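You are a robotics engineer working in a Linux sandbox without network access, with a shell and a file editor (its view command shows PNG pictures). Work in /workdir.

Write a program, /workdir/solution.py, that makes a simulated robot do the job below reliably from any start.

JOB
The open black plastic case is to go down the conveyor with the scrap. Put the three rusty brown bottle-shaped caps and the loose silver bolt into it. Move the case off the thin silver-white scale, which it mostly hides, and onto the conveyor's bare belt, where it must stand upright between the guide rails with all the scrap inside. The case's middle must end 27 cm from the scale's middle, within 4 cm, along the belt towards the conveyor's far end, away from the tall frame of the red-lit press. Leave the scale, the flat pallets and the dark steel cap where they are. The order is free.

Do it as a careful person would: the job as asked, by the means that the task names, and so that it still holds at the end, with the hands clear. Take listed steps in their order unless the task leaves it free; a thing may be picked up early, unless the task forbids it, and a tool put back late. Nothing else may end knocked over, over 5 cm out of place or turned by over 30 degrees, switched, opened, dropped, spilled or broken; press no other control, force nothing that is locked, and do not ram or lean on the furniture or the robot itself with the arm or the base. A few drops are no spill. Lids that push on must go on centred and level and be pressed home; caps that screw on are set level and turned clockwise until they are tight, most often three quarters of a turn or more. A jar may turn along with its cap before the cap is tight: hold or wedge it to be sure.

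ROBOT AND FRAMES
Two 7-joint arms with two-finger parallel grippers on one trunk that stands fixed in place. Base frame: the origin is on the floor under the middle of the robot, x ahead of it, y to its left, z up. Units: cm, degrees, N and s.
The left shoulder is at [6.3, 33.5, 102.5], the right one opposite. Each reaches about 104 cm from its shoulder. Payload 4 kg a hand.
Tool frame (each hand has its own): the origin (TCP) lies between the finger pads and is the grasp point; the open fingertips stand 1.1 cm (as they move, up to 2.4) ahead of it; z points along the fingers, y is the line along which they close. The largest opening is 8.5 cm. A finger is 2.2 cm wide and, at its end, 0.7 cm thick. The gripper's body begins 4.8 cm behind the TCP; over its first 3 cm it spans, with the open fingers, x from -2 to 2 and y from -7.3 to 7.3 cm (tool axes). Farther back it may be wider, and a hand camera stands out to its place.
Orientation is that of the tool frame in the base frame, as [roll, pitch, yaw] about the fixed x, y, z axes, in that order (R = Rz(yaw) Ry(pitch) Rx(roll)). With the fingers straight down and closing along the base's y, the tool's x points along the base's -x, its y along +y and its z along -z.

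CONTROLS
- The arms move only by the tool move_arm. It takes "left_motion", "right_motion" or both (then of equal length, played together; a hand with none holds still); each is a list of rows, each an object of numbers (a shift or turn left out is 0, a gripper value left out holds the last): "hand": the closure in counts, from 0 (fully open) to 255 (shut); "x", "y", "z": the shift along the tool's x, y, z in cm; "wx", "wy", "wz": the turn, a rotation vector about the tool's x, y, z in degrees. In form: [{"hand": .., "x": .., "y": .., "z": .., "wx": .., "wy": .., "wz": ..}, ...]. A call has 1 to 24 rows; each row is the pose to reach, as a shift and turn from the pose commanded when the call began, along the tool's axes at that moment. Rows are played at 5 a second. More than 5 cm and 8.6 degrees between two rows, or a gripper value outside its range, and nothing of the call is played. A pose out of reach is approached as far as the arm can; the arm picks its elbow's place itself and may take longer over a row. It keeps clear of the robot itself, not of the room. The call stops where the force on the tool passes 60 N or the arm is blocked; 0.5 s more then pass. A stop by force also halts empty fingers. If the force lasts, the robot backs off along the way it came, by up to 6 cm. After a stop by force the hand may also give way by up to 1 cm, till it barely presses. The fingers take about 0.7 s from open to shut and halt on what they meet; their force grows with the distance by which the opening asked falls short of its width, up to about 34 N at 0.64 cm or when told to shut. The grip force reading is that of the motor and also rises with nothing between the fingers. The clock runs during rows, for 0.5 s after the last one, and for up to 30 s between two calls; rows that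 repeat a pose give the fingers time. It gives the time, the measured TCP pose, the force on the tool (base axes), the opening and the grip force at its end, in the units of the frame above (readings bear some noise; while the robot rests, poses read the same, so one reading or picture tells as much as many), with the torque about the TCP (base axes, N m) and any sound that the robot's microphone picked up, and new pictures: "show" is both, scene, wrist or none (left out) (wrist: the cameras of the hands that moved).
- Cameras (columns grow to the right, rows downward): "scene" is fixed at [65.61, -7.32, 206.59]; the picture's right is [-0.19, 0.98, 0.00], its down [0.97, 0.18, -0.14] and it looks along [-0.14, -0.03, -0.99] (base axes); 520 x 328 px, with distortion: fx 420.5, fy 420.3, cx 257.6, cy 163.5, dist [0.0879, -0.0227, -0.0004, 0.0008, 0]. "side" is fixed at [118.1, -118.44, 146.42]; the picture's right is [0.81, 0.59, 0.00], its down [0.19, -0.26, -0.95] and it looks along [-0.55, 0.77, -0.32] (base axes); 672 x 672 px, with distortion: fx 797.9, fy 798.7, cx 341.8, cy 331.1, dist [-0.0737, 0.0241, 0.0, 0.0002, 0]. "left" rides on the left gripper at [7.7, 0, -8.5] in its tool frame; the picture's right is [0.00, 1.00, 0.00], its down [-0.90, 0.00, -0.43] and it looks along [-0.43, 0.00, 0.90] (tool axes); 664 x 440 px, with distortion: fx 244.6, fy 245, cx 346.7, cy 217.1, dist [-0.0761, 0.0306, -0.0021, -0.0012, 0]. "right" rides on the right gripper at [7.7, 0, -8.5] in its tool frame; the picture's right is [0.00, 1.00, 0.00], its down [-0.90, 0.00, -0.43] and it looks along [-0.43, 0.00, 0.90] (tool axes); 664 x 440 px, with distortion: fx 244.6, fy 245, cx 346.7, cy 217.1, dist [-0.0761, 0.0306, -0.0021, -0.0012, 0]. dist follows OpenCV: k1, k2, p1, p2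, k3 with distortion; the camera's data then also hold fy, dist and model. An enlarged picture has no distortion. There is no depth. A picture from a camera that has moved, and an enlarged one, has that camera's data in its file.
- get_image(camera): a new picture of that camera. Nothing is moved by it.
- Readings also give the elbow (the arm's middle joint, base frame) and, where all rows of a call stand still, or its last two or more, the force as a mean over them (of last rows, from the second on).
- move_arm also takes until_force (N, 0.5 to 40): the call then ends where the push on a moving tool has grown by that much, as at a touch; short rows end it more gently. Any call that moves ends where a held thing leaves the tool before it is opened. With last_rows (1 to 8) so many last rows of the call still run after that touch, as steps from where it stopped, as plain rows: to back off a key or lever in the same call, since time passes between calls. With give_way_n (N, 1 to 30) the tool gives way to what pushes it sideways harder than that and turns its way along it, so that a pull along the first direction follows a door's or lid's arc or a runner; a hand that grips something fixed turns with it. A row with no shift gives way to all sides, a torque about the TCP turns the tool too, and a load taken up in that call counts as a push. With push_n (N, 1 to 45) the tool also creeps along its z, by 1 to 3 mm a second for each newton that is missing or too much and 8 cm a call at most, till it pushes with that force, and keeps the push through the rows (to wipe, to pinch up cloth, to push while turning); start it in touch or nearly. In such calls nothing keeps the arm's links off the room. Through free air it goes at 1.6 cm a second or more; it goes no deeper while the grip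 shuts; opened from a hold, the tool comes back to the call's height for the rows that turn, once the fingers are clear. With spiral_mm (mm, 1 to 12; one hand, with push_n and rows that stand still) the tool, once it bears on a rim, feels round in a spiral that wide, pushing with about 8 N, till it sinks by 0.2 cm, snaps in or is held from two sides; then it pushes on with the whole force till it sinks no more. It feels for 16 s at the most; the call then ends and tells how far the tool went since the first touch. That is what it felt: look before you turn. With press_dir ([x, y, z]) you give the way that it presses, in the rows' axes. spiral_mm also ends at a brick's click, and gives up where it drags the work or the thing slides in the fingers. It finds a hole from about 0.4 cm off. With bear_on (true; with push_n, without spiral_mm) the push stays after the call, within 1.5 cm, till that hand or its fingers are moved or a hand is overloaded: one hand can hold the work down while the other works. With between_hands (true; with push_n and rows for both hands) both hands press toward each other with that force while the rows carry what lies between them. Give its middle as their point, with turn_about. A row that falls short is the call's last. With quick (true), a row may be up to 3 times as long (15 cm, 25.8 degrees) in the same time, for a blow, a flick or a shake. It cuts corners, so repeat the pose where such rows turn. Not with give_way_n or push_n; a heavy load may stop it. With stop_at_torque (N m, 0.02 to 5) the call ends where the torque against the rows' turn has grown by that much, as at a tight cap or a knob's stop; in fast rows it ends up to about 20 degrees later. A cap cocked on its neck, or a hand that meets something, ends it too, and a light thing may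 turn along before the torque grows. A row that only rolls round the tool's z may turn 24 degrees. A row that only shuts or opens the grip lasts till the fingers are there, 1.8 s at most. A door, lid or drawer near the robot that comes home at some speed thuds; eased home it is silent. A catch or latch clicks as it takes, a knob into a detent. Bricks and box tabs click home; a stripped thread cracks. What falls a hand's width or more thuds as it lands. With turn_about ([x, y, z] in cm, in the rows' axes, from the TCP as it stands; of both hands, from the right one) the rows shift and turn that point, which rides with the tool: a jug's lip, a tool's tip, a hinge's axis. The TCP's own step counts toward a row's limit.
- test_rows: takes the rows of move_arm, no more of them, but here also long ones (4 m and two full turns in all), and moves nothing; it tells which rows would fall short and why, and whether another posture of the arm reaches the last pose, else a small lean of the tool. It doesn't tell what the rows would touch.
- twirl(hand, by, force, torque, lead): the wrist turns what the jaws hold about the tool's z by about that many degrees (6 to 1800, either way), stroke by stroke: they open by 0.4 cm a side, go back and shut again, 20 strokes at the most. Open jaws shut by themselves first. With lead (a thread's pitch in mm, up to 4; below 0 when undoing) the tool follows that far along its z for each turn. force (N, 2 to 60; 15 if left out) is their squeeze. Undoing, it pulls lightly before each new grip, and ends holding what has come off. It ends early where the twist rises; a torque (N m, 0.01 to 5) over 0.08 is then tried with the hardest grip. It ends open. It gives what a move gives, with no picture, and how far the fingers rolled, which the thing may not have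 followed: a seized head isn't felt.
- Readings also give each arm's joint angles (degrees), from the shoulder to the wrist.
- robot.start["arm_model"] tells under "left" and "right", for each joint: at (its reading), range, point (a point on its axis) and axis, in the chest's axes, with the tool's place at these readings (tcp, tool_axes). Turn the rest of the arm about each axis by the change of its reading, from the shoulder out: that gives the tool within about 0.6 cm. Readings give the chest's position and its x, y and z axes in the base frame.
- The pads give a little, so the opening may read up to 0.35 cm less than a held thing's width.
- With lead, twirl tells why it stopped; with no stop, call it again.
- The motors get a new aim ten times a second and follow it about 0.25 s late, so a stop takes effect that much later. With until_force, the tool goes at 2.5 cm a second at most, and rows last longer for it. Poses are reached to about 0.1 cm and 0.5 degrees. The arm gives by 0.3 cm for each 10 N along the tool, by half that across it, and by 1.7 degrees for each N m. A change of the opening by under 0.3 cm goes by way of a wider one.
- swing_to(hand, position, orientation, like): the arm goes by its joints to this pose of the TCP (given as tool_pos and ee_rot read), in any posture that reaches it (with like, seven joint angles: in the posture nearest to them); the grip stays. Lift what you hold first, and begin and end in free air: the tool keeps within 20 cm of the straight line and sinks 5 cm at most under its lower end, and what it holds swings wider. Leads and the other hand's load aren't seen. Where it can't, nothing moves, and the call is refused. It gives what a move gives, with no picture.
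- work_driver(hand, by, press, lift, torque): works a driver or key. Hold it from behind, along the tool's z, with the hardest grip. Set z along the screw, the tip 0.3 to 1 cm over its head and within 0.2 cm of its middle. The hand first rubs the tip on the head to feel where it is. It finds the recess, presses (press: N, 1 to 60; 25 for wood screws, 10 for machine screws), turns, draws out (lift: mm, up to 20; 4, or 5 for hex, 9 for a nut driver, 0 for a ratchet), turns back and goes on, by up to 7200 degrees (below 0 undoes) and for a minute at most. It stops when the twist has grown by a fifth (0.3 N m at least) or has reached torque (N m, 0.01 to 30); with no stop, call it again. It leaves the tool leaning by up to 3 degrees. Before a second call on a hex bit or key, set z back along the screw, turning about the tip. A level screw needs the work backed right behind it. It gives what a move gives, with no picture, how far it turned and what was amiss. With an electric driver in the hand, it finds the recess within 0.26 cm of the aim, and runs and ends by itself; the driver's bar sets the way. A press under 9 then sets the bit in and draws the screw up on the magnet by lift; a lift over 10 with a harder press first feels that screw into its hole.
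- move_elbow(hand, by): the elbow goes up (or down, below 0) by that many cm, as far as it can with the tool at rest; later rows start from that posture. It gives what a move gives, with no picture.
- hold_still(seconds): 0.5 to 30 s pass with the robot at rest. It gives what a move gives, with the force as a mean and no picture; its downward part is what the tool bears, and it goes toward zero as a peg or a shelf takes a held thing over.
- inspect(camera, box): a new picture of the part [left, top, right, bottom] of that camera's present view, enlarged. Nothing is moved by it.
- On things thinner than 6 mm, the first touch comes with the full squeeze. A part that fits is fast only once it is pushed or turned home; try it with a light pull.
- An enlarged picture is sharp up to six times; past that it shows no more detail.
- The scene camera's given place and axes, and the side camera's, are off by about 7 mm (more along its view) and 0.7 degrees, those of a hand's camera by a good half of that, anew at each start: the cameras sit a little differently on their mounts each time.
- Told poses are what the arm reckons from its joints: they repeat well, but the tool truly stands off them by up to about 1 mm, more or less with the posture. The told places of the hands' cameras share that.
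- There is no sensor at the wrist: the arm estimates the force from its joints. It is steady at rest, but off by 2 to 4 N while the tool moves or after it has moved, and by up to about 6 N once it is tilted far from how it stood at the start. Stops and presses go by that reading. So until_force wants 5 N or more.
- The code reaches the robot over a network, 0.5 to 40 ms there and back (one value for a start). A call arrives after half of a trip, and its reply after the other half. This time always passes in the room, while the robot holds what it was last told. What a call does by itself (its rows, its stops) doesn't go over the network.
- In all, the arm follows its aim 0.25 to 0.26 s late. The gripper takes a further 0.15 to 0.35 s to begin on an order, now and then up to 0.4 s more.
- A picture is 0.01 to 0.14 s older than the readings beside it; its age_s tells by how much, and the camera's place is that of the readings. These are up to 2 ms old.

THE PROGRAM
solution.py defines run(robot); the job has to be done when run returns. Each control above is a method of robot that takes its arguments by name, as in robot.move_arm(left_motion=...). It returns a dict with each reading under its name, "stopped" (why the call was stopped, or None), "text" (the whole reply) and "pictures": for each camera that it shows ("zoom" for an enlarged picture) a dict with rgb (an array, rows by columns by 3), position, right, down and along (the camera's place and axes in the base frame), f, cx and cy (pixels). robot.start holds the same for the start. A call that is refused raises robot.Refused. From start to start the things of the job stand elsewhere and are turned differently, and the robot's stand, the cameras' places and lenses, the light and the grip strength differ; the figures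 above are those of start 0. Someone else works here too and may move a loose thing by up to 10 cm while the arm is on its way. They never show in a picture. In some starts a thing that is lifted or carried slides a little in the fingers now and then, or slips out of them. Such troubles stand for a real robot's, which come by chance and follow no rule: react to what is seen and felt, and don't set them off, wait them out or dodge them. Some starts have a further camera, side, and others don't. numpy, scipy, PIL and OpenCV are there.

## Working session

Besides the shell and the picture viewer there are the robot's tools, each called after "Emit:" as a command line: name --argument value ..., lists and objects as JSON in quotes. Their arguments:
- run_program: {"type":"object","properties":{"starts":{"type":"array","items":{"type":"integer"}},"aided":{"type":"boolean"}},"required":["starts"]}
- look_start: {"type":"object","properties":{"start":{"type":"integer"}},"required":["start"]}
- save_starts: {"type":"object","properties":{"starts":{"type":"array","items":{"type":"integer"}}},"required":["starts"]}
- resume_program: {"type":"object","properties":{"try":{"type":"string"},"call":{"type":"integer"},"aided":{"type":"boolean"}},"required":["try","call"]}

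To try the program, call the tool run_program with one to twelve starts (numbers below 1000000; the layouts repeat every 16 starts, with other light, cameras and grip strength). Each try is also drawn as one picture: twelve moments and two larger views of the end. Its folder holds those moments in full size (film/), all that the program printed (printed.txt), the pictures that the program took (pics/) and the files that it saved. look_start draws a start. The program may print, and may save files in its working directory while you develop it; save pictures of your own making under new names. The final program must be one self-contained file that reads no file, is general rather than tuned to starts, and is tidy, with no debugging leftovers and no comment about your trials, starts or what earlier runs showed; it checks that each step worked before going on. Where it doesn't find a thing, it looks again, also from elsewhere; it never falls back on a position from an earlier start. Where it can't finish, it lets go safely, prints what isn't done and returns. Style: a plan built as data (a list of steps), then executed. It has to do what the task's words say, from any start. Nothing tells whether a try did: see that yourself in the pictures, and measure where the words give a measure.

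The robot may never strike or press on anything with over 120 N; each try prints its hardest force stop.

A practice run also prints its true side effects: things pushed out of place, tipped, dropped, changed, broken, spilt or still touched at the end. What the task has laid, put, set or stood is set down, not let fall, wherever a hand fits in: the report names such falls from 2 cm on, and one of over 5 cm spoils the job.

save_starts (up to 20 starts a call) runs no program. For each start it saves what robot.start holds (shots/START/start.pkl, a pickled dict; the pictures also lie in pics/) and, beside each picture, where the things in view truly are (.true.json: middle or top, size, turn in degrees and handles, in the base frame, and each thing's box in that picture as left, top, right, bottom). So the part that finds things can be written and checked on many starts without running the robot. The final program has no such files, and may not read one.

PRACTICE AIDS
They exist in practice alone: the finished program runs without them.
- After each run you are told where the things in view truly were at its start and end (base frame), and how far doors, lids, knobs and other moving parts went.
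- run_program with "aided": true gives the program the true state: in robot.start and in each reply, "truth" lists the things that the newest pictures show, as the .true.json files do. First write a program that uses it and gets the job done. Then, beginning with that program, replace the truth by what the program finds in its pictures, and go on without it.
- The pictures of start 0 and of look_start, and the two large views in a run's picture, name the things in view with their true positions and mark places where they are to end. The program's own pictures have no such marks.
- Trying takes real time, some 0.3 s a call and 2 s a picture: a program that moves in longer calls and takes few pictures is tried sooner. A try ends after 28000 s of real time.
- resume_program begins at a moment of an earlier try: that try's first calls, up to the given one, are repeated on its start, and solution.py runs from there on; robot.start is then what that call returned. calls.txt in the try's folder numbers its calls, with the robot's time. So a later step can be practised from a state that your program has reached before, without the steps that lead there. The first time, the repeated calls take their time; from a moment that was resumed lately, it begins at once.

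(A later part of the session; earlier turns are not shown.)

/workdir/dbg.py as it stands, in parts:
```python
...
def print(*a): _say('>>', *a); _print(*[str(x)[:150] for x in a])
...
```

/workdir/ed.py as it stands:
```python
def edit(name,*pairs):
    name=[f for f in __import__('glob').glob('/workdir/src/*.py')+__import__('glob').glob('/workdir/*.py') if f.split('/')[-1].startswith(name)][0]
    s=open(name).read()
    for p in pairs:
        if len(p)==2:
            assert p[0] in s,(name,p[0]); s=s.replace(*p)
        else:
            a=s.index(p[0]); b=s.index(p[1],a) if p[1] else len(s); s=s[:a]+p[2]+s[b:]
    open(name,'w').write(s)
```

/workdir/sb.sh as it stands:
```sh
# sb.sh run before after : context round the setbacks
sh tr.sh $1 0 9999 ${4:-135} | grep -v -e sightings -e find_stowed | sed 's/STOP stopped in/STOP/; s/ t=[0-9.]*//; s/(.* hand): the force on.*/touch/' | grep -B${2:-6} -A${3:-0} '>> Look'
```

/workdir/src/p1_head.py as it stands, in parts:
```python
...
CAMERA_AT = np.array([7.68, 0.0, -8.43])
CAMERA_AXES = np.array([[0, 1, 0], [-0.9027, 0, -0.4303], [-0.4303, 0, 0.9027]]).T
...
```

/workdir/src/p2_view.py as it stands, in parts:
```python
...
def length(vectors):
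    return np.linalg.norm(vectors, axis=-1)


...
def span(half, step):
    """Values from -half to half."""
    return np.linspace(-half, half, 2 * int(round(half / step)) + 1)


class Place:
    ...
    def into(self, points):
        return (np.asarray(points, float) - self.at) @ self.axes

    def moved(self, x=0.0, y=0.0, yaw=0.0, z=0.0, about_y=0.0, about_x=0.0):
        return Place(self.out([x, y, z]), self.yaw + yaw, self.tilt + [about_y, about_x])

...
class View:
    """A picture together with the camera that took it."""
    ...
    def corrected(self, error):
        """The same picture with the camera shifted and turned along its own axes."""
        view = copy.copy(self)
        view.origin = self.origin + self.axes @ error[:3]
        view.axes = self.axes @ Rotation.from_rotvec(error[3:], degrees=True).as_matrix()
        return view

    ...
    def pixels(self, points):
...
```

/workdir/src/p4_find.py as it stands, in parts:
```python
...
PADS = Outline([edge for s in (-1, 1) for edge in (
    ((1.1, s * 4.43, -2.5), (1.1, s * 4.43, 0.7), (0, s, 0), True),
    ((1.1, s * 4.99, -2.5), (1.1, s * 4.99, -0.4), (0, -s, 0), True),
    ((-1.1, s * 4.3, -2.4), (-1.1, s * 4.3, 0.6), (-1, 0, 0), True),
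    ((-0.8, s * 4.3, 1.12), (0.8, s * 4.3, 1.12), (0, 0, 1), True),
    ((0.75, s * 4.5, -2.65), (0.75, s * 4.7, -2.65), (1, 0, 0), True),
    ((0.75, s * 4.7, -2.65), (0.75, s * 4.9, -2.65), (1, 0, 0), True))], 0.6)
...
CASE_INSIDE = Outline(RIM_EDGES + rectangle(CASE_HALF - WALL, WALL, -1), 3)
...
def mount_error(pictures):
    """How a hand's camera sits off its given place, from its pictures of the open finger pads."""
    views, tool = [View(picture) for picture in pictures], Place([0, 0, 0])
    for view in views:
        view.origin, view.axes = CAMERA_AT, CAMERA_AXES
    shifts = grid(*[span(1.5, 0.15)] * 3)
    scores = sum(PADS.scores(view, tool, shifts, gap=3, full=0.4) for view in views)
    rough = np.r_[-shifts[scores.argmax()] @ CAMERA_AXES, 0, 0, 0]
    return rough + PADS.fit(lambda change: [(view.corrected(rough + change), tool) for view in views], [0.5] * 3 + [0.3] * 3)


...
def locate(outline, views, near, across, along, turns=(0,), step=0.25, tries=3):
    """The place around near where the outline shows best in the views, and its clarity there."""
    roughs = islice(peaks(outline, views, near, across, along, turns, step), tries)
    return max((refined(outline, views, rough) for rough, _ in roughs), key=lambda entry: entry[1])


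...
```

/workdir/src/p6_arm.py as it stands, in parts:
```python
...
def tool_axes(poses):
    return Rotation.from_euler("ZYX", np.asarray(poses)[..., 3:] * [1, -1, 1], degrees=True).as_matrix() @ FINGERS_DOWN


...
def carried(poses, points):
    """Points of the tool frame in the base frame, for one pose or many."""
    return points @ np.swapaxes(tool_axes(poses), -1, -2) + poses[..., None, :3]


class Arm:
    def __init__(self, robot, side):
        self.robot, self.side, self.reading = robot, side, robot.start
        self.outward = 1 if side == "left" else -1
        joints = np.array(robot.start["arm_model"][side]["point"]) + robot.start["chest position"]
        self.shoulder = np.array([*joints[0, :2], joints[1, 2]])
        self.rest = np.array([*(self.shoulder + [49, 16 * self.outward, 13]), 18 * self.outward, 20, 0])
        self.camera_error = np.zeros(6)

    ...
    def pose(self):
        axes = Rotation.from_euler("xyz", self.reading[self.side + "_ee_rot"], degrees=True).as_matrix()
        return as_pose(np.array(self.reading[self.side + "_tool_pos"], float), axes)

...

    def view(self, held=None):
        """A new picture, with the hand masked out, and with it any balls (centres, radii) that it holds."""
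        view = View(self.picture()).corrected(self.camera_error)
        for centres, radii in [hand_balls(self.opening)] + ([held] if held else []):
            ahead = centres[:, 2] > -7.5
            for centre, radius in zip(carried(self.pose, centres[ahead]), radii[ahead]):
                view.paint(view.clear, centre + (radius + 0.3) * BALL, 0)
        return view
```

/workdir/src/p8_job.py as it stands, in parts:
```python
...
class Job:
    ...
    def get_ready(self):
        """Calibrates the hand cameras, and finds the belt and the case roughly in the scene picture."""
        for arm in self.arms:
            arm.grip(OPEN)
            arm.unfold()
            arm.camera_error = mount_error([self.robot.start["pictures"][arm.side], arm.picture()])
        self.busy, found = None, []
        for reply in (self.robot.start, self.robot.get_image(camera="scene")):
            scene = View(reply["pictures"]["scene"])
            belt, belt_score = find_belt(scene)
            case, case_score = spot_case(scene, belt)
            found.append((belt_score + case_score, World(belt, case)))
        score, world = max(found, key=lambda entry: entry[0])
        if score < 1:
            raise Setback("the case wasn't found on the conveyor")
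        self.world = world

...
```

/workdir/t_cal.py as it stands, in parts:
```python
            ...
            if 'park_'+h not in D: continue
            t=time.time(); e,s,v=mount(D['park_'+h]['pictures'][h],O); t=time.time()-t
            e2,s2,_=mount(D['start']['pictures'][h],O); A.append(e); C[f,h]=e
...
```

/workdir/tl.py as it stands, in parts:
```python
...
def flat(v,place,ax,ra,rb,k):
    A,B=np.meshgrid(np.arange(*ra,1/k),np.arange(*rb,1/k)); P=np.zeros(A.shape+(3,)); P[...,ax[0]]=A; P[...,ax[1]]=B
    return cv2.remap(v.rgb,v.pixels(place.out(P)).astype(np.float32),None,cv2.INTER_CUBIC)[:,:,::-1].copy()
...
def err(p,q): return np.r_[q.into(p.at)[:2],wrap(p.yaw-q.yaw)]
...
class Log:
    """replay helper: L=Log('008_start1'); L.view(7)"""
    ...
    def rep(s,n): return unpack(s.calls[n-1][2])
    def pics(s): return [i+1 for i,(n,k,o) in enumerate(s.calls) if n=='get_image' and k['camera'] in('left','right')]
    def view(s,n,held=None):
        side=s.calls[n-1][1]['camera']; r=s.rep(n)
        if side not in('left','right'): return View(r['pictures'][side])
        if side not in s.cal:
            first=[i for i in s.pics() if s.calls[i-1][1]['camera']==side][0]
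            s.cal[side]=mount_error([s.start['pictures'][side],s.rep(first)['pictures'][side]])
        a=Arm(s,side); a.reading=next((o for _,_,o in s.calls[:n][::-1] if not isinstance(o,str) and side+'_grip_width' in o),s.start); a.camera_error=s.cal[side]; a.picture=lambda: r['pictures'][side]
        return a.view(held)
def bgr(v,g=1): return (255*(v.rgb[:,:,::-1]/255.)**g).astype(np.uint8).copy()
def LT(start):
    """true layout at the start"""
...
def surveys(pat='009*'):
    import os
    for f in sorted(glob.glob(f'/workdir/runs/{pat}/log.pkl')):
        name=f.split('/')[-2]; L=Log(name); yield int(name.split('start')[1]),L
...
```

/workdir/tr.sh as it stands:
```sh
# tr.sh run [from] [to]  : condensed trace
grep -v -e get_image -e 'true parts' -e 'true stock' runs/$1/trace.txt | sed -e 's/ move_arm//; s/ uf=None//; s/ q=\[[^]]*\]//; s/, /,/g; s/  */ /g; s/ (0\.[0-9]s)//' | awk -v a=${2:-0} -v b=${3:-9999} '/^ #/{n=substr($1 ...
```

View /workdir/v/a.png

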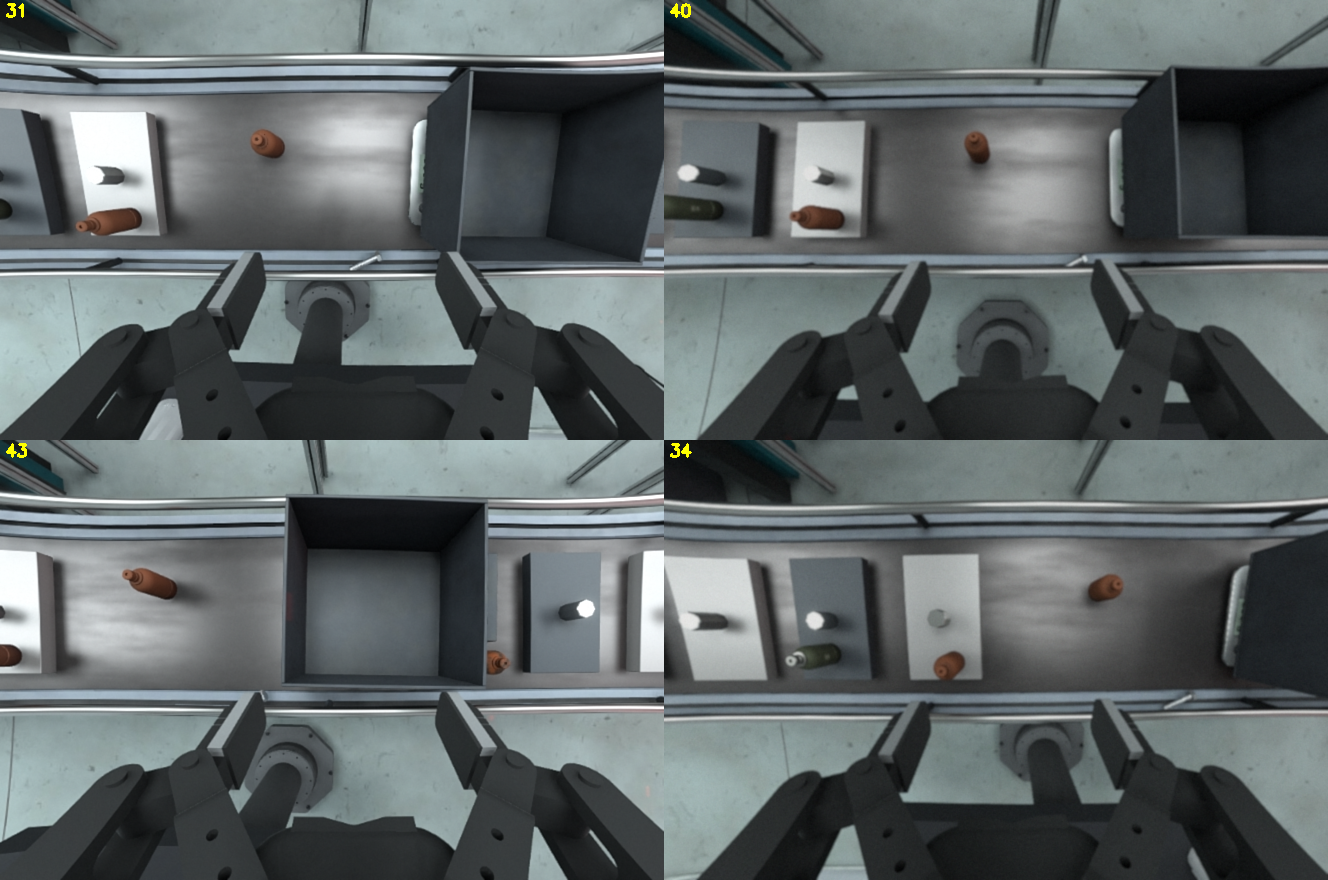

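```bash
cd /workdir && grep -H mount_error runs/013*/trace.txt | sed 's/runs.013_//; s/.trace.txt//' ; grep -H -m1 CASE_INSIDE runs/01[0-3]*/trace.txt | sed 's/runs.//; s/.trace.txt//' | awk '{print $1,$NF}' | tr '\n' ' '; cat t_cal.py; cat > /tmp/a.py <<'E'
from tl import *
L=Log('013_start111'); print(L.pics()[:5])
ims=[]
for side,n in (('left',2),('right',4)):
    for p in (L.start['pictures'][side],L.rep(n)['pictures'][side]):
        e=mount_error([L.start['pictures'][side],L.rep(n)['pictures'][side]])
        print(side,mount_error([p]))
        v=View(p); v.origin,v.axes=CAMERA_AT,CAMERA_AXES; v=v.corrected(e)
        im=cv2.resize(bgr(v,0.7),None,fx=3,fy=3,interpolation=cv2.INTER_CUBIC)
        for q in v.pixels(PADS.points).reshape(-1,2): cv2.circle(im,tuple(np.round(q*3+1).astype(int)),1,(0,0,255),-1)
        ims.append(im[700:1150,500:1550])
cv2.imwrite('v/a.png',np.vstack(ims[2:]))
E
PYTHONPATH=. python3 /tmp/a.py
```

```text
start100:  mount_error (0.6s) [-0.05  0.31  0.14 -0.08  0.13  0.  ]
start100:  mount_error (0.5s) [ 0.14 -0.6  -0.62  0.03 -0.17 -0.18]
start101:  mount_error (0.7s) [-0.08 -0.13 -0.73  0.04  0.54  0.52]
start101:  mount_error (0.5s) [-0.17  0.32  0.   -0.24 -0.06 -0.01]
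start102:  mount_error (0.6s) [-0.65 -0.03  0.08 -0.09 -0.05 -0.24]
start102:  mount_error (0.5s) [-0.25  0.12 -0.16 -0.1  -0.07 -0.02]
start103:  mount_error (0.6s) [ 0.02  0.13  0.05 -0.11  0.45  0.03]
start103:  mount_error (0.4s) [-0.01 -0.01 -0.06 -0.06 -0.07 -0.2 ]
start104:  mount_error (0.6s) [-0.26 -0.23  0.86 -0.28  0.23  0.29]
start104:  mount_error (0.4s) [ 0.22 -0.23 -0.8  -0.23  0.1  -0.06]
start105:  mount_error (0.6s) [-0.31  0.01 -0.08 -0.64 -0.18 -0.06]
start105:  mount_error (0.5s) [-0.22 -0.3   0.56 -0.1   0.87  0.35]
start109:  mount_error (0.5s) [-0.08 -0.13 -1.02 -0.17  0.1  -0.08]
start109:  mount_error (0.5s) [-0.09  0.04 -0.49 -0.29  0.06 -0.08]
start111:  mount_error (0.6s) [ 0.14 -0.37  0.52 -0.06  0.14  0.08]
start111:  mount_error (0.4s) [ 0.04 -0.02 -1.02 -0.05  0.13 -0.05]
start96:  mount_error (0.6s) [-0.09 -0.32 -0.23 -0.12 -0.36 -0.14]
start96:  mount_error (0.4s) [-0.07 -0.02  0.32 -0.01  0.03 -0.18]
start97:  mount_error (0.5s) [-0.37 -0.27 -0.66 -0.14  0.25  0.02]
start97:  mount_error (0.4s) [ 0.26  0.47  0.1  -0.17  0.18  0.06]
start98:  mount_error (0.6s) [-0.4  -0.17  0.15 -0.3   0.13 -0.05]
start98:  mount_error (0.5s) [ 0.15  0.37 -1.02 -0.02  0.22 -0.05]
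start99:  mount_error (0.7s) [ 0.04  0.08 -0.34 -0.13  0.13 -0.1 ]
start99:  mount_error (0.5s) [ 0.26 -0.41  0.26 -0.01  0.1   0.48]
011_start0: 0.81 011_start3: 0.26 011_start4: 0.82 011_start5: 0.70 011_start6: 0.79 011_start7: 0.80 011_start8: 0.81 011_start9: 0.78 012_start10: 0.81 012_start11: 0.83 012_start12: 0.86 012_start13: 0.77 012_start14: 0.91 012_start15: 0.58 012_start19: 0.79 012_start3: 0.27 013_start100: 0.83 013_start101: 0.80 013_start102: 0.73 013_start103: 0.84 013_start104: 0.81 013_start105: 0.83 013_start109: 0.84 013_start111: 0.19 013_start96: 0.80 013_start97: 0.75 013_start98: 0.57 013_start99: 0.78 exec(open('src/p1_head.py').read()+open('src/p2_view.py').read())
import pickle,glob,time
from util import pose,sheet,load
def pads(a=(4.43,4.99,4.3,1.12,-2.65,.75)):
    E=[]
    for s in(-1,1):
        E+=[((1.1,s*a[0],-2.5),(1.1,s*a[0],.7),(0,s,0),True),((1.1,s*a[1],-2.5),(1.1,s*a[1],-.4),(0,-s,0),True),
            ((-1.1,s*a[2],-2.4),(-1.1,s*a[2],.6),(-1,0,0),True),((-.8,s*a[2],a[3]),(.8,s*a[2],a[3]),(0,0,1),True),
            ((a[5],s*4.5,a[4]),(a[5],s*4.7,a[4]),(1,0,0),True),((a[5],s*4.7,a[4]),(a[5],s*4.9,a[4]),(1,0,0),True)]
    return Outline(E,.6)
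def mount(pic,O):
    v=View(pic); v.origin=np.array([7.68,0,-8.43]); v.axes=np.array([[0,1,0],[-.9027,0,-.4303],[-.4303,0,.9027]]).T
    home=Place([0,0,0]); sh=grid(*[span(1.2,.15)]*3)
    sc=O.scores(v,home,sh,gap=3,full=.4); e=np.r_[-sh[sc.argmax()]@v.axes,0,0,0]
    e=e+O.fit(lambda x:[(v.corrected(e+x),home)],[.5]*3+[.3]*3)
    return e,O.scores(v.corrected(e),home,np.zeros((1,3)),gap=1,full=.2)[0],v.corrected(e)
if __name__=='__main__':
    O=pads(); A=[]; B=pickle.load(open('ba.pkl','rb')); C={}; RES=[]
    for f in sorted(glob.glob('runs/00[67]*/data.pkl')):
        D=pickle.load(open(f,'rb'))
        for h in('left','right'):
            if 'park_'+h not in D: continue
            t=time.time(); e,s,v=mount(D['park_'+h]['pictures'][h],O); t=time.time()-t
            e2,s2,_=mount(D['start']['pictures'][h],O); A.append(e); C[f,h]=e
            print(f[5:-9],h,np.round(e,2),round(s,2),'|',np.round(e2-e,2),round(s2,2),round(t,2))
            px,n=O.drawn(v,Place([0,0,0])); off=span(2,.1); ac=n.reshape(1,-1,2)
            RES.append(off[contrast(v,px.reshape(1,-1,2)+off[:,None,None]*ac,ac,.7).reshape(len(off),-1,5).mean(2).argmax(0)])
    print(np.mean(A,0).round(2),np.std(A,0).round(2)); print(np.median(RES,0).round(1).reshape(2,-1)); pickle.dump(C,open('cal.pkl','wb'))Traceback (most recent call last):
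  File "/tmp/a.py", line 1, in <module>
    from tl import *
  File "/workdir/tl.py", line 2, in <module>
    exec(''.join(open(f).read() for f in sorted(glob.glob('/workdir/src/p*.py'))))
    ~~~~^^^^^^^^^^^^^^^^^^^^^^^^^^^^^^^^^^^^^^^^^^^^^^^^^^^^^^^^^^^^^^^^^^^^^^^^^^
  File "<string>", line 13, in <module>
ModuleNotFoundError: No module named 'cv2'
```

View /workdir/v/a.png

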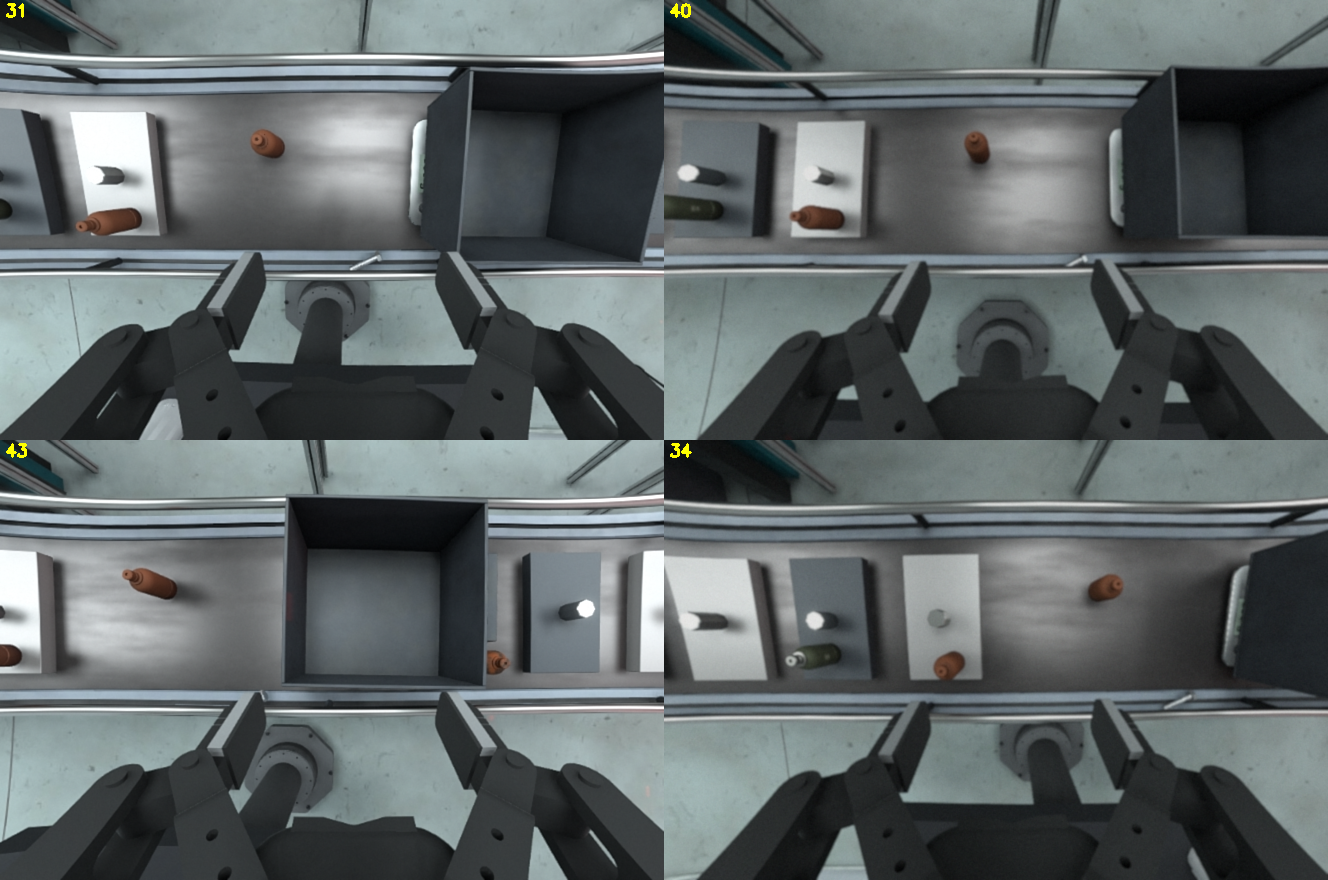

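```bash
cd /workdir && cp /tmp/a.py x.py && python3 x.py
```

```text
[2, 4, 7, 9, 11]
left [ 0.15 -0.36  0.5  -0.04  0.05  0.06]
left [ 0.12 -0.36  0.52  0.    0.21  0.06]
right [ 0.05  0.16 -1.39 -0.    0.08 -0.07]
right [ 0.06 -0.02 -1.02 -0.02  0.06 -0.02]
```

View /workdir/v/a.png

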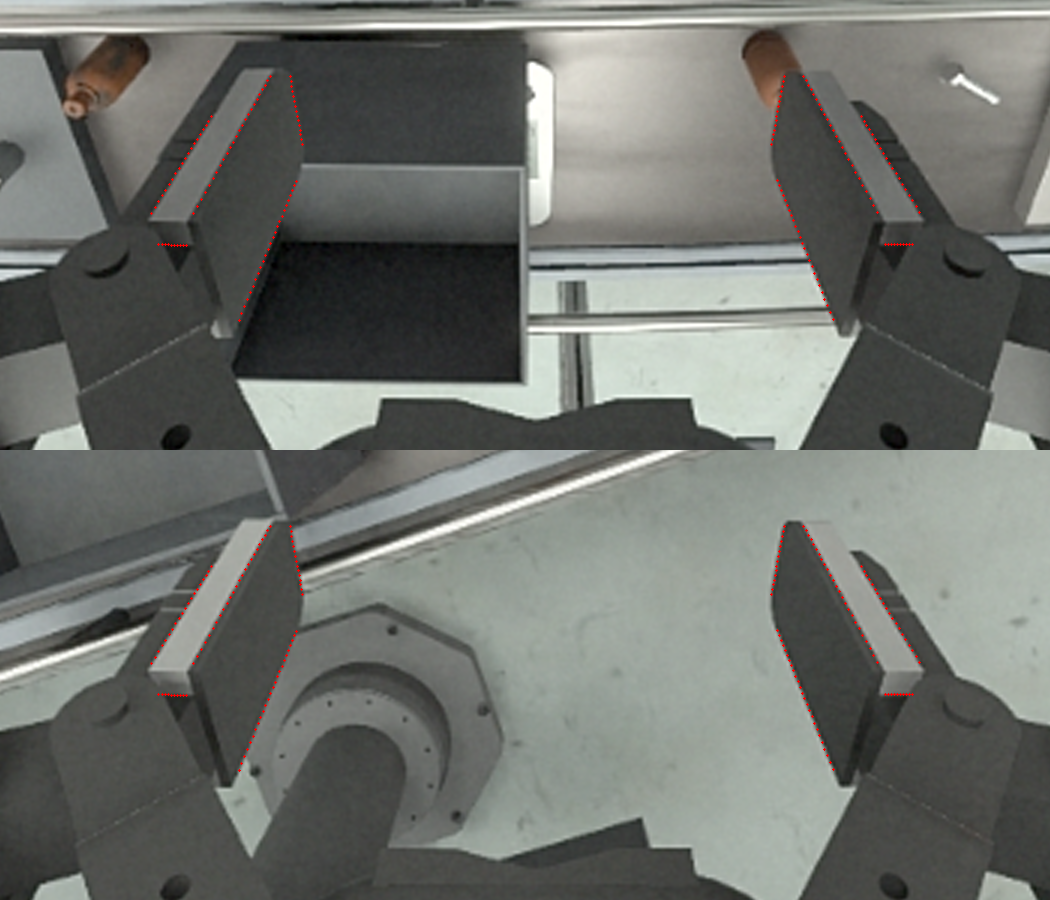

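```bash
cd /workdir && cat > x.py <<'E'
from tl import *
ims=[]
for name,side,n,e in (('013_start103','right',4,None),('013_start111','right',4,None),('013_start111','right',4,[0.05,0.16,-1.39,0,0.08,-0.07]),('013_start111','right',4,[0.05,0.34,-1.78,0,0.08,-0.07]),('013_start98','right',4,None),('013_start109','left',2,None)):
    L=Log(name); p=L.rep(n)['pictures'][side]
    if e is None: e=mount_error([L.start['pictures'][side],p])
    v=View(p); v.origin,v.axes=CAMERA_AT,CAMERA_AXES; v=v.corrected(np.array(e)); print(name,e,v.focal,v.centre)
    a=Arm(L,side); a.reading=L.calls[n-2][2]; print(' cam at',(np.array(p['position'])-a.pose[:3])@tool_axes(a.pose), np.array(p['along'])@tool_axes(a.pose), a.opening)
    im=cv2.resize(bgr(v,0.7),None,fx=4,fy=4,interpolation=cv2.INTER_CUBIC)
    for q in v.pixels(PADS.points).reshape(-1,2): cv2.circle(im,tuple(np.round(q*4+1.5).astype(int)),1,(0,0,255),-1)
    ims.append(im[960:1560,660:1160])
cv2.imwrite('v/a.png',np.vstack([np.hstack(ims[:3]),np.hstack(ims[3:])]))
E
python3 x.py
```

```text
013_start103 [-0.01 -0.01 -0.06 -0.06 -0.07 -0.2 ] [244.6 245. ] [346.7 217.1]
 cam at [ 7.67 -0.03 -8.46] [-0.43  0.    0.9 ] 8.5
013_start111 [ 0.04 -0.02 -1.02 -0.05  0.13 -0.05] [244.6 245. ] [346.7 217.1]
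 cam at [ 7.3   0.03 -7.6 ] [-0.43  0.    0.9 ] 8.5
013_start111 [0.05, 0.16, -1.39, 0, 0.08, -0.07] [244.6 245. ] [346.7 217.1]
 cam at [ 7.3   0.03 -7.6 ] [-0.43  0.    0.9 ] 8.5
013_start111 [0.05, 0.34, -1.78, 0, 0.08, -0.07] [244.6 245. ] [346.7 217.1]
 cam at [ 7.3   0.03 -7.6 ] [-0.43  0.    0.9 ] 8.5
013_start98 [ 0.15  0.37 -1.02 -0.02  0.22 -0.05] [244.6 245. ] [346.7 217.1]
 cam at [ 7.45  0.01 -7.9 ] [-0.43  0.    0.9 ] 8.5
013_start109 [-0.08 -0.13 -1.02 -0.17  0.1  -0.08] [244.6 245. ] [346.7 217.1]
 cam at [ 7.63  0.06 -8.28] [-0.43  0.    0.9 ] 8.5
```

View /workdir/v/a.png

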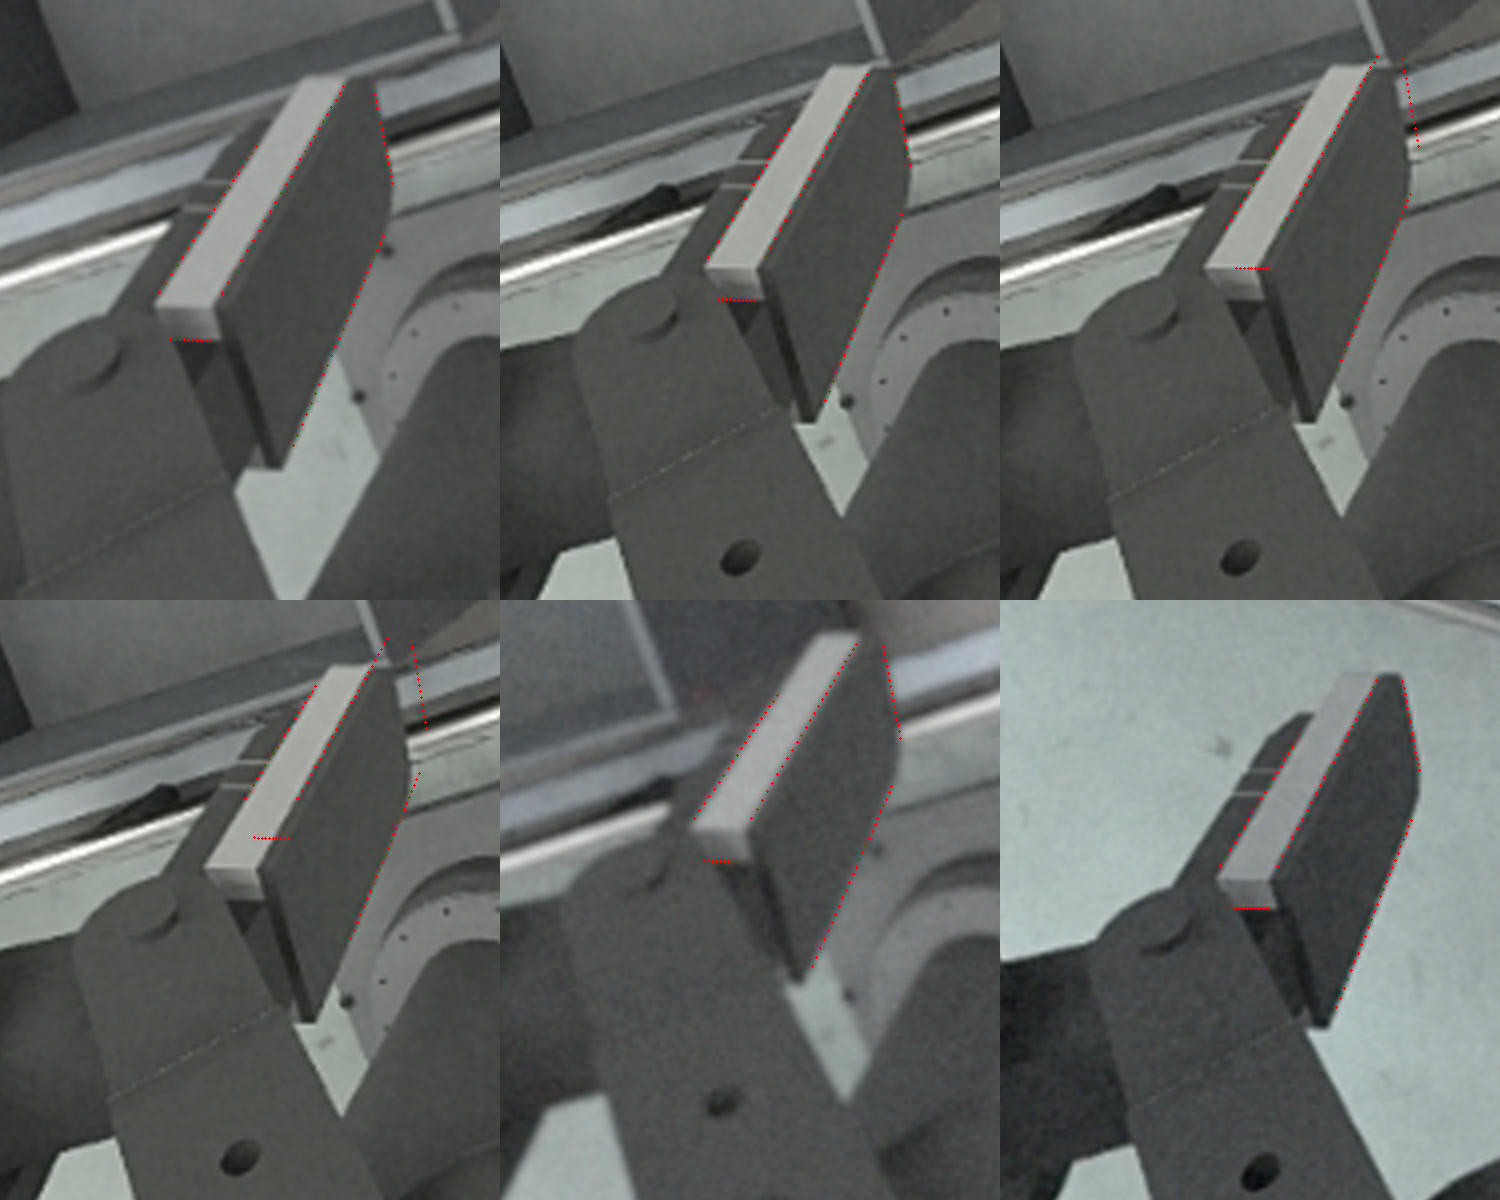

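```bash
cd /workdir && cat > x.py <<'E'
from tl import *
for s,L in sorted(surveys('01[1-3]*'),key=lambda e:(e[0]%16,e[0])):
    out=[]
    for side,n in (('left',2),('right',4)):
        p=L.start['pictures'][side]; a=Arm(L,side)
        at=(np.array(p['position'])-a.pose[:3])@tool_axes(a.pose); ax=tool_axes(a.pose).T@View(p).axes
        given=np.r_[(at-CAMERA_AT)@CAMERA_AXES,Rotation.from_matrix(CAMERA_AXES.T@ax).as_rotvec(degrees=True)]
        e=mount_error([p,L.rep(n)['pictures'][side]])
        out.append(f"{given} {e}")
    print(s%16,s,' | '.join(out), p['f'],p['cx'])
E
python3 x.py
```

```text
0 0 [-0.03  0.01 -0.    0.05  0.04  0.01] [-0.41 -0.33 -0.13 -0.35 -0.   -0.09] | [-0.01  0.02 -0.04 -0.03  0.04  0.02] [ 0.23 -0.04  0.61 -0.37  0.23 -0.09] 244.6 346.7
0 96 [-0.05  0.01  0.07 -0.06  0.02 -0.  ] [-0.09 -0.32 -0.23 -0.12 -0.36 -0.14] | [ 0.01  0.04 -0.03 -0.04 -0.04  0.01] [-0.07 -0.02  0.32 -0.01  0.03 -0.18] 244.6 346.7
1 97 [ 0.03 -0.04 -0.01 -0.05 -0.06 -0.01] [-0.37 -0.27 -0.66 -0.14  0.25  0.02] | [-0.02 -0.05 -0.05 -0.04  0.   -0.06] [ 0.26  0.47  0.1  -0.17  0.18  0.06] 244.6 346.7
2 98 [-0.02  0.01  0.   -0.05 -0.   -0.07] [-0.4  -0.17  0.15 -0.3   0.13 -0.05] | [-0.01  0.04  0.59 -0.03  0.01 -0.06] [ 0.15  0.37 -1.02 -0.02  0.22 -0.05] 244.6 346.7
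3 3 [ 0.01  0.03  0.02 -0.01 -0.02 -0.07] [-0.08  0.03  0.67 -0.08  0.34  0.04] | [ 0.01  0.04 -0.02  0.07 -0.01 -0.04] [ 0.16  0.27 -0.18 -0.2   0.11 -0.32] 244.6 346.7
3 3 [ 0.01  0.03  0.02 -0.01 -0.02 -0.07] [-0.08  0.03  0.67 -0.08  0.34  0.04] | [ 0.01  0.04 -0.02  0.07 -0.01 -0.04] [ 0.16  0.27 -0.18 -0.16  0.09 -0.3 ] 244.6 346.7
3 19 [ 0.01  0.03  0.03  0.03 -0.08  0.05] [ 0.23  0.07  1.   -0.28  0.25  0.1 ] | [ 0.02 -0.01 -0.03  0.01 -0.04  0.04] [-0.29 -0.01 -0.31 -0.35  0.09  0.31] 244.6 346.7
3 99 [-0.03  0.    0.02  0.08 -0.05 -0.04] [ 0.04  0.08 -0.34 -0.13  0.13 -0.1 ] | [ 0.02  0.01 -0.    0.06 -0.06 -0.02] [ 0.26 -0.41  0.26 -0.01  0.1   0.48] 244.6 346.7
4 4 [-0.01 -0.06  0.01  0.04 -0.01  0.03] [ 0.17  0.33  0.75 -0.32 -0.06 -0.16] | [-0.02  0.03 -0.04  0.06  0.01  0.03] [-0.11  0.08 -0.46 -0.93 -0.06  0.11] 244.6 346.7
4 100 [ 0.05 -0.05 -0.   -0.05 -0.09 -0.03] [-0.05  0.31  0.14 -0.08  0.13  0.  ] | [-0.    0.   -0.03 -0.05 -0.07 -0.05] [ 0.14 -0.6  -0.62  0.03 -0.17 -0.18] 244.6 346.7
5 5 [-0.03 -0.01  0.    0.04 -0.04 -0.08] [-0.34  0.07 -0.34 -0.34 -0.17 -0.03] | [ 0.01  0.02 -0.03  0.   -0.   -0.02] [-0.07 -0.27 -0.78  0.    0.16  0.26] 244.6 346.7
5 101 [-0.07 -0.01  0.02  0.01  0.02 -0.01] [-0.08 -0.13 -0.73  0.04  0.54  0.52] | [-0.04  0.03 -0.02 -0.01 -0.02 -0.01] [-0.17  0.32  0.   -0.24 -0.06 -0.01] 244.6 346.7
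6 6 [ 0.02  0.01  0.05  0.01  0.01 -0.06] [-0.1   0.03 -0.22 -0.27  0.22  0.15] | [ 0.03 -0.01 -0.02 -0.01  0.02 -0.04] [-0.28 -0.36 -0.85 -0.38  0.02 -0.17] 244.6 346.7
6 102 [-0.03 -0.01 -0.02 -0.02  0.05  0.12] [-0.65 -0.03  0.08 -0.09 -0.05 -0.24] | [ 0.02  0.04 -0.01 -0.01  0.07  0.08] [-0.25  0.12 -0.16 -0.1  -0.07 -0.02] 244.6 346.7
7 7 [-0.02  0.01  0.02 -0.1  -0.08  0.02] [-0.06  0.15  0.09 -0.06 -0.4  -0.2 ] | [ 0.01  0.03 -0.04 -0.1  -0.08  0.07] [-0.01 -0.19  0.51 -0.28  0.19  0.34] 244.6 346.7
7 103 [ 0.06  0.02  0.03  0.03 -0.1   0.08] [ 0.02  0.13  0.05 -0.11  0.45  0.03] | [ 0.05 -0.01 -0.08  0.06 -0.04  0.03] [-0.01 -0.01 -0.06 -0.06 -0.07 -0.2 ] 244.6 346.7
8 8 [-0.04 -0.01  0.03 -0.01  0.03  0.04] [ 0.15 -0.08 -0.36 -0.15 -0.17  0.  ] | [ 0.02  0.03 -0.03  0.01  0.    0.05] [ 0.7  -0.1   0.53 -0.28  0.43 -0.05] 244.6 346.7
8 104 [-0.   -0.05 -0.    0.03  0.01 -0.09] [-0.26 -0.23  0.86 -0.28  0.23  0.29] | [-0.04 -0.01 -0.02  0.06  0.03 -0.  ] [ 0.22 -0.23 -0.8  -0.23  0.1  -0.06] 244.6 346.7
9 9 [-0.07 -0.03 -0.01  0.01  0.04  0.07] [ 0.42 -0.16 -0.22 -0.25  0.79  0.07] | [-0.01  0.05  0.   -0.01  0.05  0.03] [ 0.56 -0.21  0.19 -0.17 -0.04 -0.44] 244.6 346.7
9 105 [-0.08 -0.04  0.01  0.02 -0.02 -0.02] [-0.31  0.01 -0.08 -0.64 -0.18 -0.06] | [-0.02  0.02 -0.02  0.03 -0.02 -0.03] [-0.22 -0.3   0.56 -0.1   0.87  0.35] 244.6 346.7
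10 10 [ 0.04 -0.02  0.01  0.05  0.08 -0.06] [ 0.43  0.32  0.32 -0.42  0.2   0.2 ] | [-0.01 -0.03 -0.06  0.05  0.07 -0.03] [-0.07 -0.19  0.09  0.03 -0.14  0.25] 244.6 346.7
11 11 [ 0.03  0.05  0.07  0.02  0.06 -0.02] [-0.06  0.18  0.53 -0.23 -0.   -0.68] | [ 0.06  0.01 -0.05  0.03 -0.03 -0.02] [ 0.47 -0.12 -0.14 -0.33  0.05 -0.52] 244.6 346.7
12 12 [-0.04  0.01  0.02 -0.08  0.02 -0.09] [ 0.11 -0.01 -0.29 -0.27  0.02 -0.13] | [ 0.    0.03 -0.03 -0.09 -0.01 -0.06] [-0.42  0.24 -0.3  -0.51 -0.1  -0.  ] 244.6 346.7
13 13 [ 0.01 -0.01 -0.04 -0.09 -0.05  0.02] [-0.13 -0.25 -0.1  -0.16 -0.04 -0.17] | [ 0.03 -0.01 -0.04 -0.03 -0.02  0.02] [ 0.01 -0.17 -0.77 -0.38  0.04  0.26] 244.6 346.7
13 109 [-0.01 -0.03  0.14 -0.05 -0.05 -0.09] [-0.08 -0.13 -1.02 -0.17  0.1  -0.08] | [-0.03  0.   -0.01 -0.03 -0.01 -0.05] [-0.09  0.04 -0.49 -0.29  0.06 -0.08] 244.6 346.7
14 14 [-0.05 -0.03  0.02 -0.05  0.02  0.08] [-0.19 -0.07  0.08  0.1  -0.1   0.06] | [-0.02  0.03 -0.04 -0.12  0.   -0.03] [ 0.18  0.31  0.09 -0.22  0.14 -0.07] 244.6 346.7
15 15 [ 0.04  0.02  0.02  0.09  0.09 -0.01] [-0.27  0.2   0.16 -0.31  0.13  0.51] | [0.02 0.01 0.47 0.14 0.04 0.03] [-0.28  0.02 -1.02 -0.05  0.14  0.4 ] 244.6 346.7
15 111 [-0.03 -0.03 -0.02 -0.01 -0.05  0.04] [ 0.14 -0.37  0.52 -0.06  0.14  0.08] | [-0.03  0.    0.92  0.01 -0.03  0.02] [ 0.04 -0.02 -1.02 -0.05  0.13 -0.05] 244.6 346.7
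```

```bash
cd /workdir && cat > x.py <<'E'
from ed import edit
edit('p4',("""    ((0.75, s * 4.5, -2.65), (0.75, s * 4.7, -2.65), (1, 0, 0), True),""","""    ((1.1, s * 4.5, -2.65), (1.1, s * 4.9, -2.65), (0, 0, 1), True),
    ((0.75, s * 4.5, -2.65), (0.75, s * 4.7, -2.65), (1, 0, 0), True),"""),
("sits off its given place, from","sits off its nominal place, from"))
edit('p6',('''    def view(self, held=None):''','''    def calibrate(self):
        """Measures on the open finger pads how the camera sits off the place that its pictures tell."""
        picture = self.picture()
        told = (picture["position"] - carried(self.pose, CAMERA_AT)[0]) @ View(picture).axes
        self.camera_error = mount_error([self.robot.start["pictures"][self.side], picture]) - np.r_[told, 0, 0, 0]

    def view(self, held=None):'''))
edit('p8',('''            arm.camera_error = mount_error([self.robot.start["pictures"][arm.side], arm.picture()])''','''            arm.calibrate()'''))
edit('tl.py',("""s.cal[side]=mount_error([s.start['pictures'][side],s.rep(first)['pictures'][side]])""","""a=Arm(s,side); a.reading=s.calls[first-2][2]; a.picture=lambda: s.rep(first)['pictures'][side]; a.calibrate(); s.cal[side]=a.camera_error"""))
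E
python3 x.py; cat > x.py <<'E'
from tl import *
for s,L in sorted(surveys('01[1-3]*'),key=lambda e:(e[0]%16,e[0])):
    d=[]
    for side,n in (('left',2),('right',4)):
        a,b=L.start['pictures'][side],L.rep(n)['pictures'][side]
        e=mount_error([a,b]); d+=[length((mount_error([p])-e)[:3]) for p in (a,b)]
    w=LT(s); v=L.view(L.pics()[2]); c,k=locate(CASE_INSIDE,[v],w.case,2.5,2.5,span(3,1.5))
    print(s,np.array(d),err(c,w.case),round(k,2),end=' | ' if s%2 else '\n')
L=Log('013_start101'); w=LT(101)
ims=[flat(L.view(n),w.belt.moved(y=w.belt.into([50.7,-12.5,0])[1],z=.9),(1,0),(-25,25),(-19,-10),20) for n in (31,34,38,40,43)]
ims+=[flat(L.view(n),w.belt.moved(y=w.belt.into([50.7,-12.5,0])[1]+30,z=.9),(1,0),(-25,25),r,20) for n in (34,) for r in ((-19,-10),(10,19))]
cv2.imwrite('v/a.png',np.vstack(ims))
E
python3 x.py; sh sb.sh 013_start102 5 0 150
```

```text
0 [0.02 0.01 0.02 0.02] [0.1  0.09 0.01] 0.81
96 [0.02 0.04 0.01 0.02] [ 0.01  0.09 -0.12] 0.8
97 [0.03 0.01 0.02 0.02] [0.12 0.03 0.12] 0.74 | 98 [0.02 0.01 0.4  0.02] [ 0.11  0.1  -0.02] 0.76
3 [0.03 0.01 0.02 0.01] [ 0.06 -0.11 -0.04] 0.81 | 3 [0.03 0.01 0.02 0.02] [ 0.09 -0.12 -0.17] 0.8 | 19 [0.02 0.02 0.01 0.02] [0.02 0.02 0.05] 0.81 | 99 [0.04 0.03 0.01 0.02] [-0.09 -0.07  0.13] 0.77 | 4 [0.02 0.01 0.04 0.03] [ 0.07 -0.01 -0.09] 0.8
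100 [0.02 0.02 0.01 0.02] [ 0.1  -0.   -0.03] 0.82
5 [0.02 0.02 0.01 0.01] [0.   0.13 0.09] 0.72 | 101 [0.05 0.01 0.02 0.01] [0.07 0.11 0.13] 0.77 | 6 [0.01 0.02 0.03 0.03] [ 0.1   0.06 -0.04] 0.78
102 [0.01 0.01 0.03 0.02] [0.08 0.07 0.04] 0.73
7 [0.06 0.03 0.02 0.01] [ 0.19 -0.04  0.1 ] 0.8 | 103 [0.07 0.03 0.02 0.01] [ 0.04  0.13 -0.  ] 0.84 | 8 [0.02 0.02 0.02 0.04] [ 0.17 -0.12 -0.08] 0.81
104 [0.02 0.01 0.01 0.02] [-0.09  0.04 -0.04] 0.81
9 [0.07 0.01 0.02 0.04] [-0.06 -0.01 -0.1 ] 0.78 | 105 [0.04 0.04 0.03 0.04] [ 0.07  0.09 -0.1 ] 0.83 | 10 [0.02 0.01 0.03 0.02] [ 0.01 -0.01  0.18] 0.83
11 [0.03 0.01 0.02 0.02] [ 0.05 -0.   -0.06] 0.84 | 12 [0.03 0.02 0.04 0.03] [0.05 0.04 0.02] 0.82
13 [0.02 0.   0.01 0.02] [ 0.24 -0.03 -0.2 ] 0.76 | 109 [0.04 0.01 0.02 0.02] [0.01 0.23 0.21] 0.85 | 14 [0.01 0.02 0.01 0.01] [ 0.2  -0.01 -0.56] 0.84
15 [0.01 0.02 0.02 0.01] [-0.1   0.03 -0.09] 0.77 | 111 [0.02 0.01 0.01 0.02] [-0.06  0.04 -0.06] 0.85 |  #96 right rows=2 p=[75.72,-41.94,87.9] F=[0.6,2.8,1.8] w=3.52/32.8 
 #97 right rows=8 p=[75.72,-41.98,95.89] F=[1.0,2.8,1.9] w=3.52/33.0 
 true rusty cap [76.1,-42.3,95.4] 30.0 0
 #98 right rows=22 p=[74.61,-20.64,107.07] F=[1.8,2.9,0.8] w=0.0/27.0 STOP row 13 (right hand): the held thing left the tool; the c
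 true rusty cap [77.7,-36.4,85.3] -6.0 90
>> Looking again: stopped in row 13 (right hand): the held thing left the tool; the commanded pose is now the measured one
```

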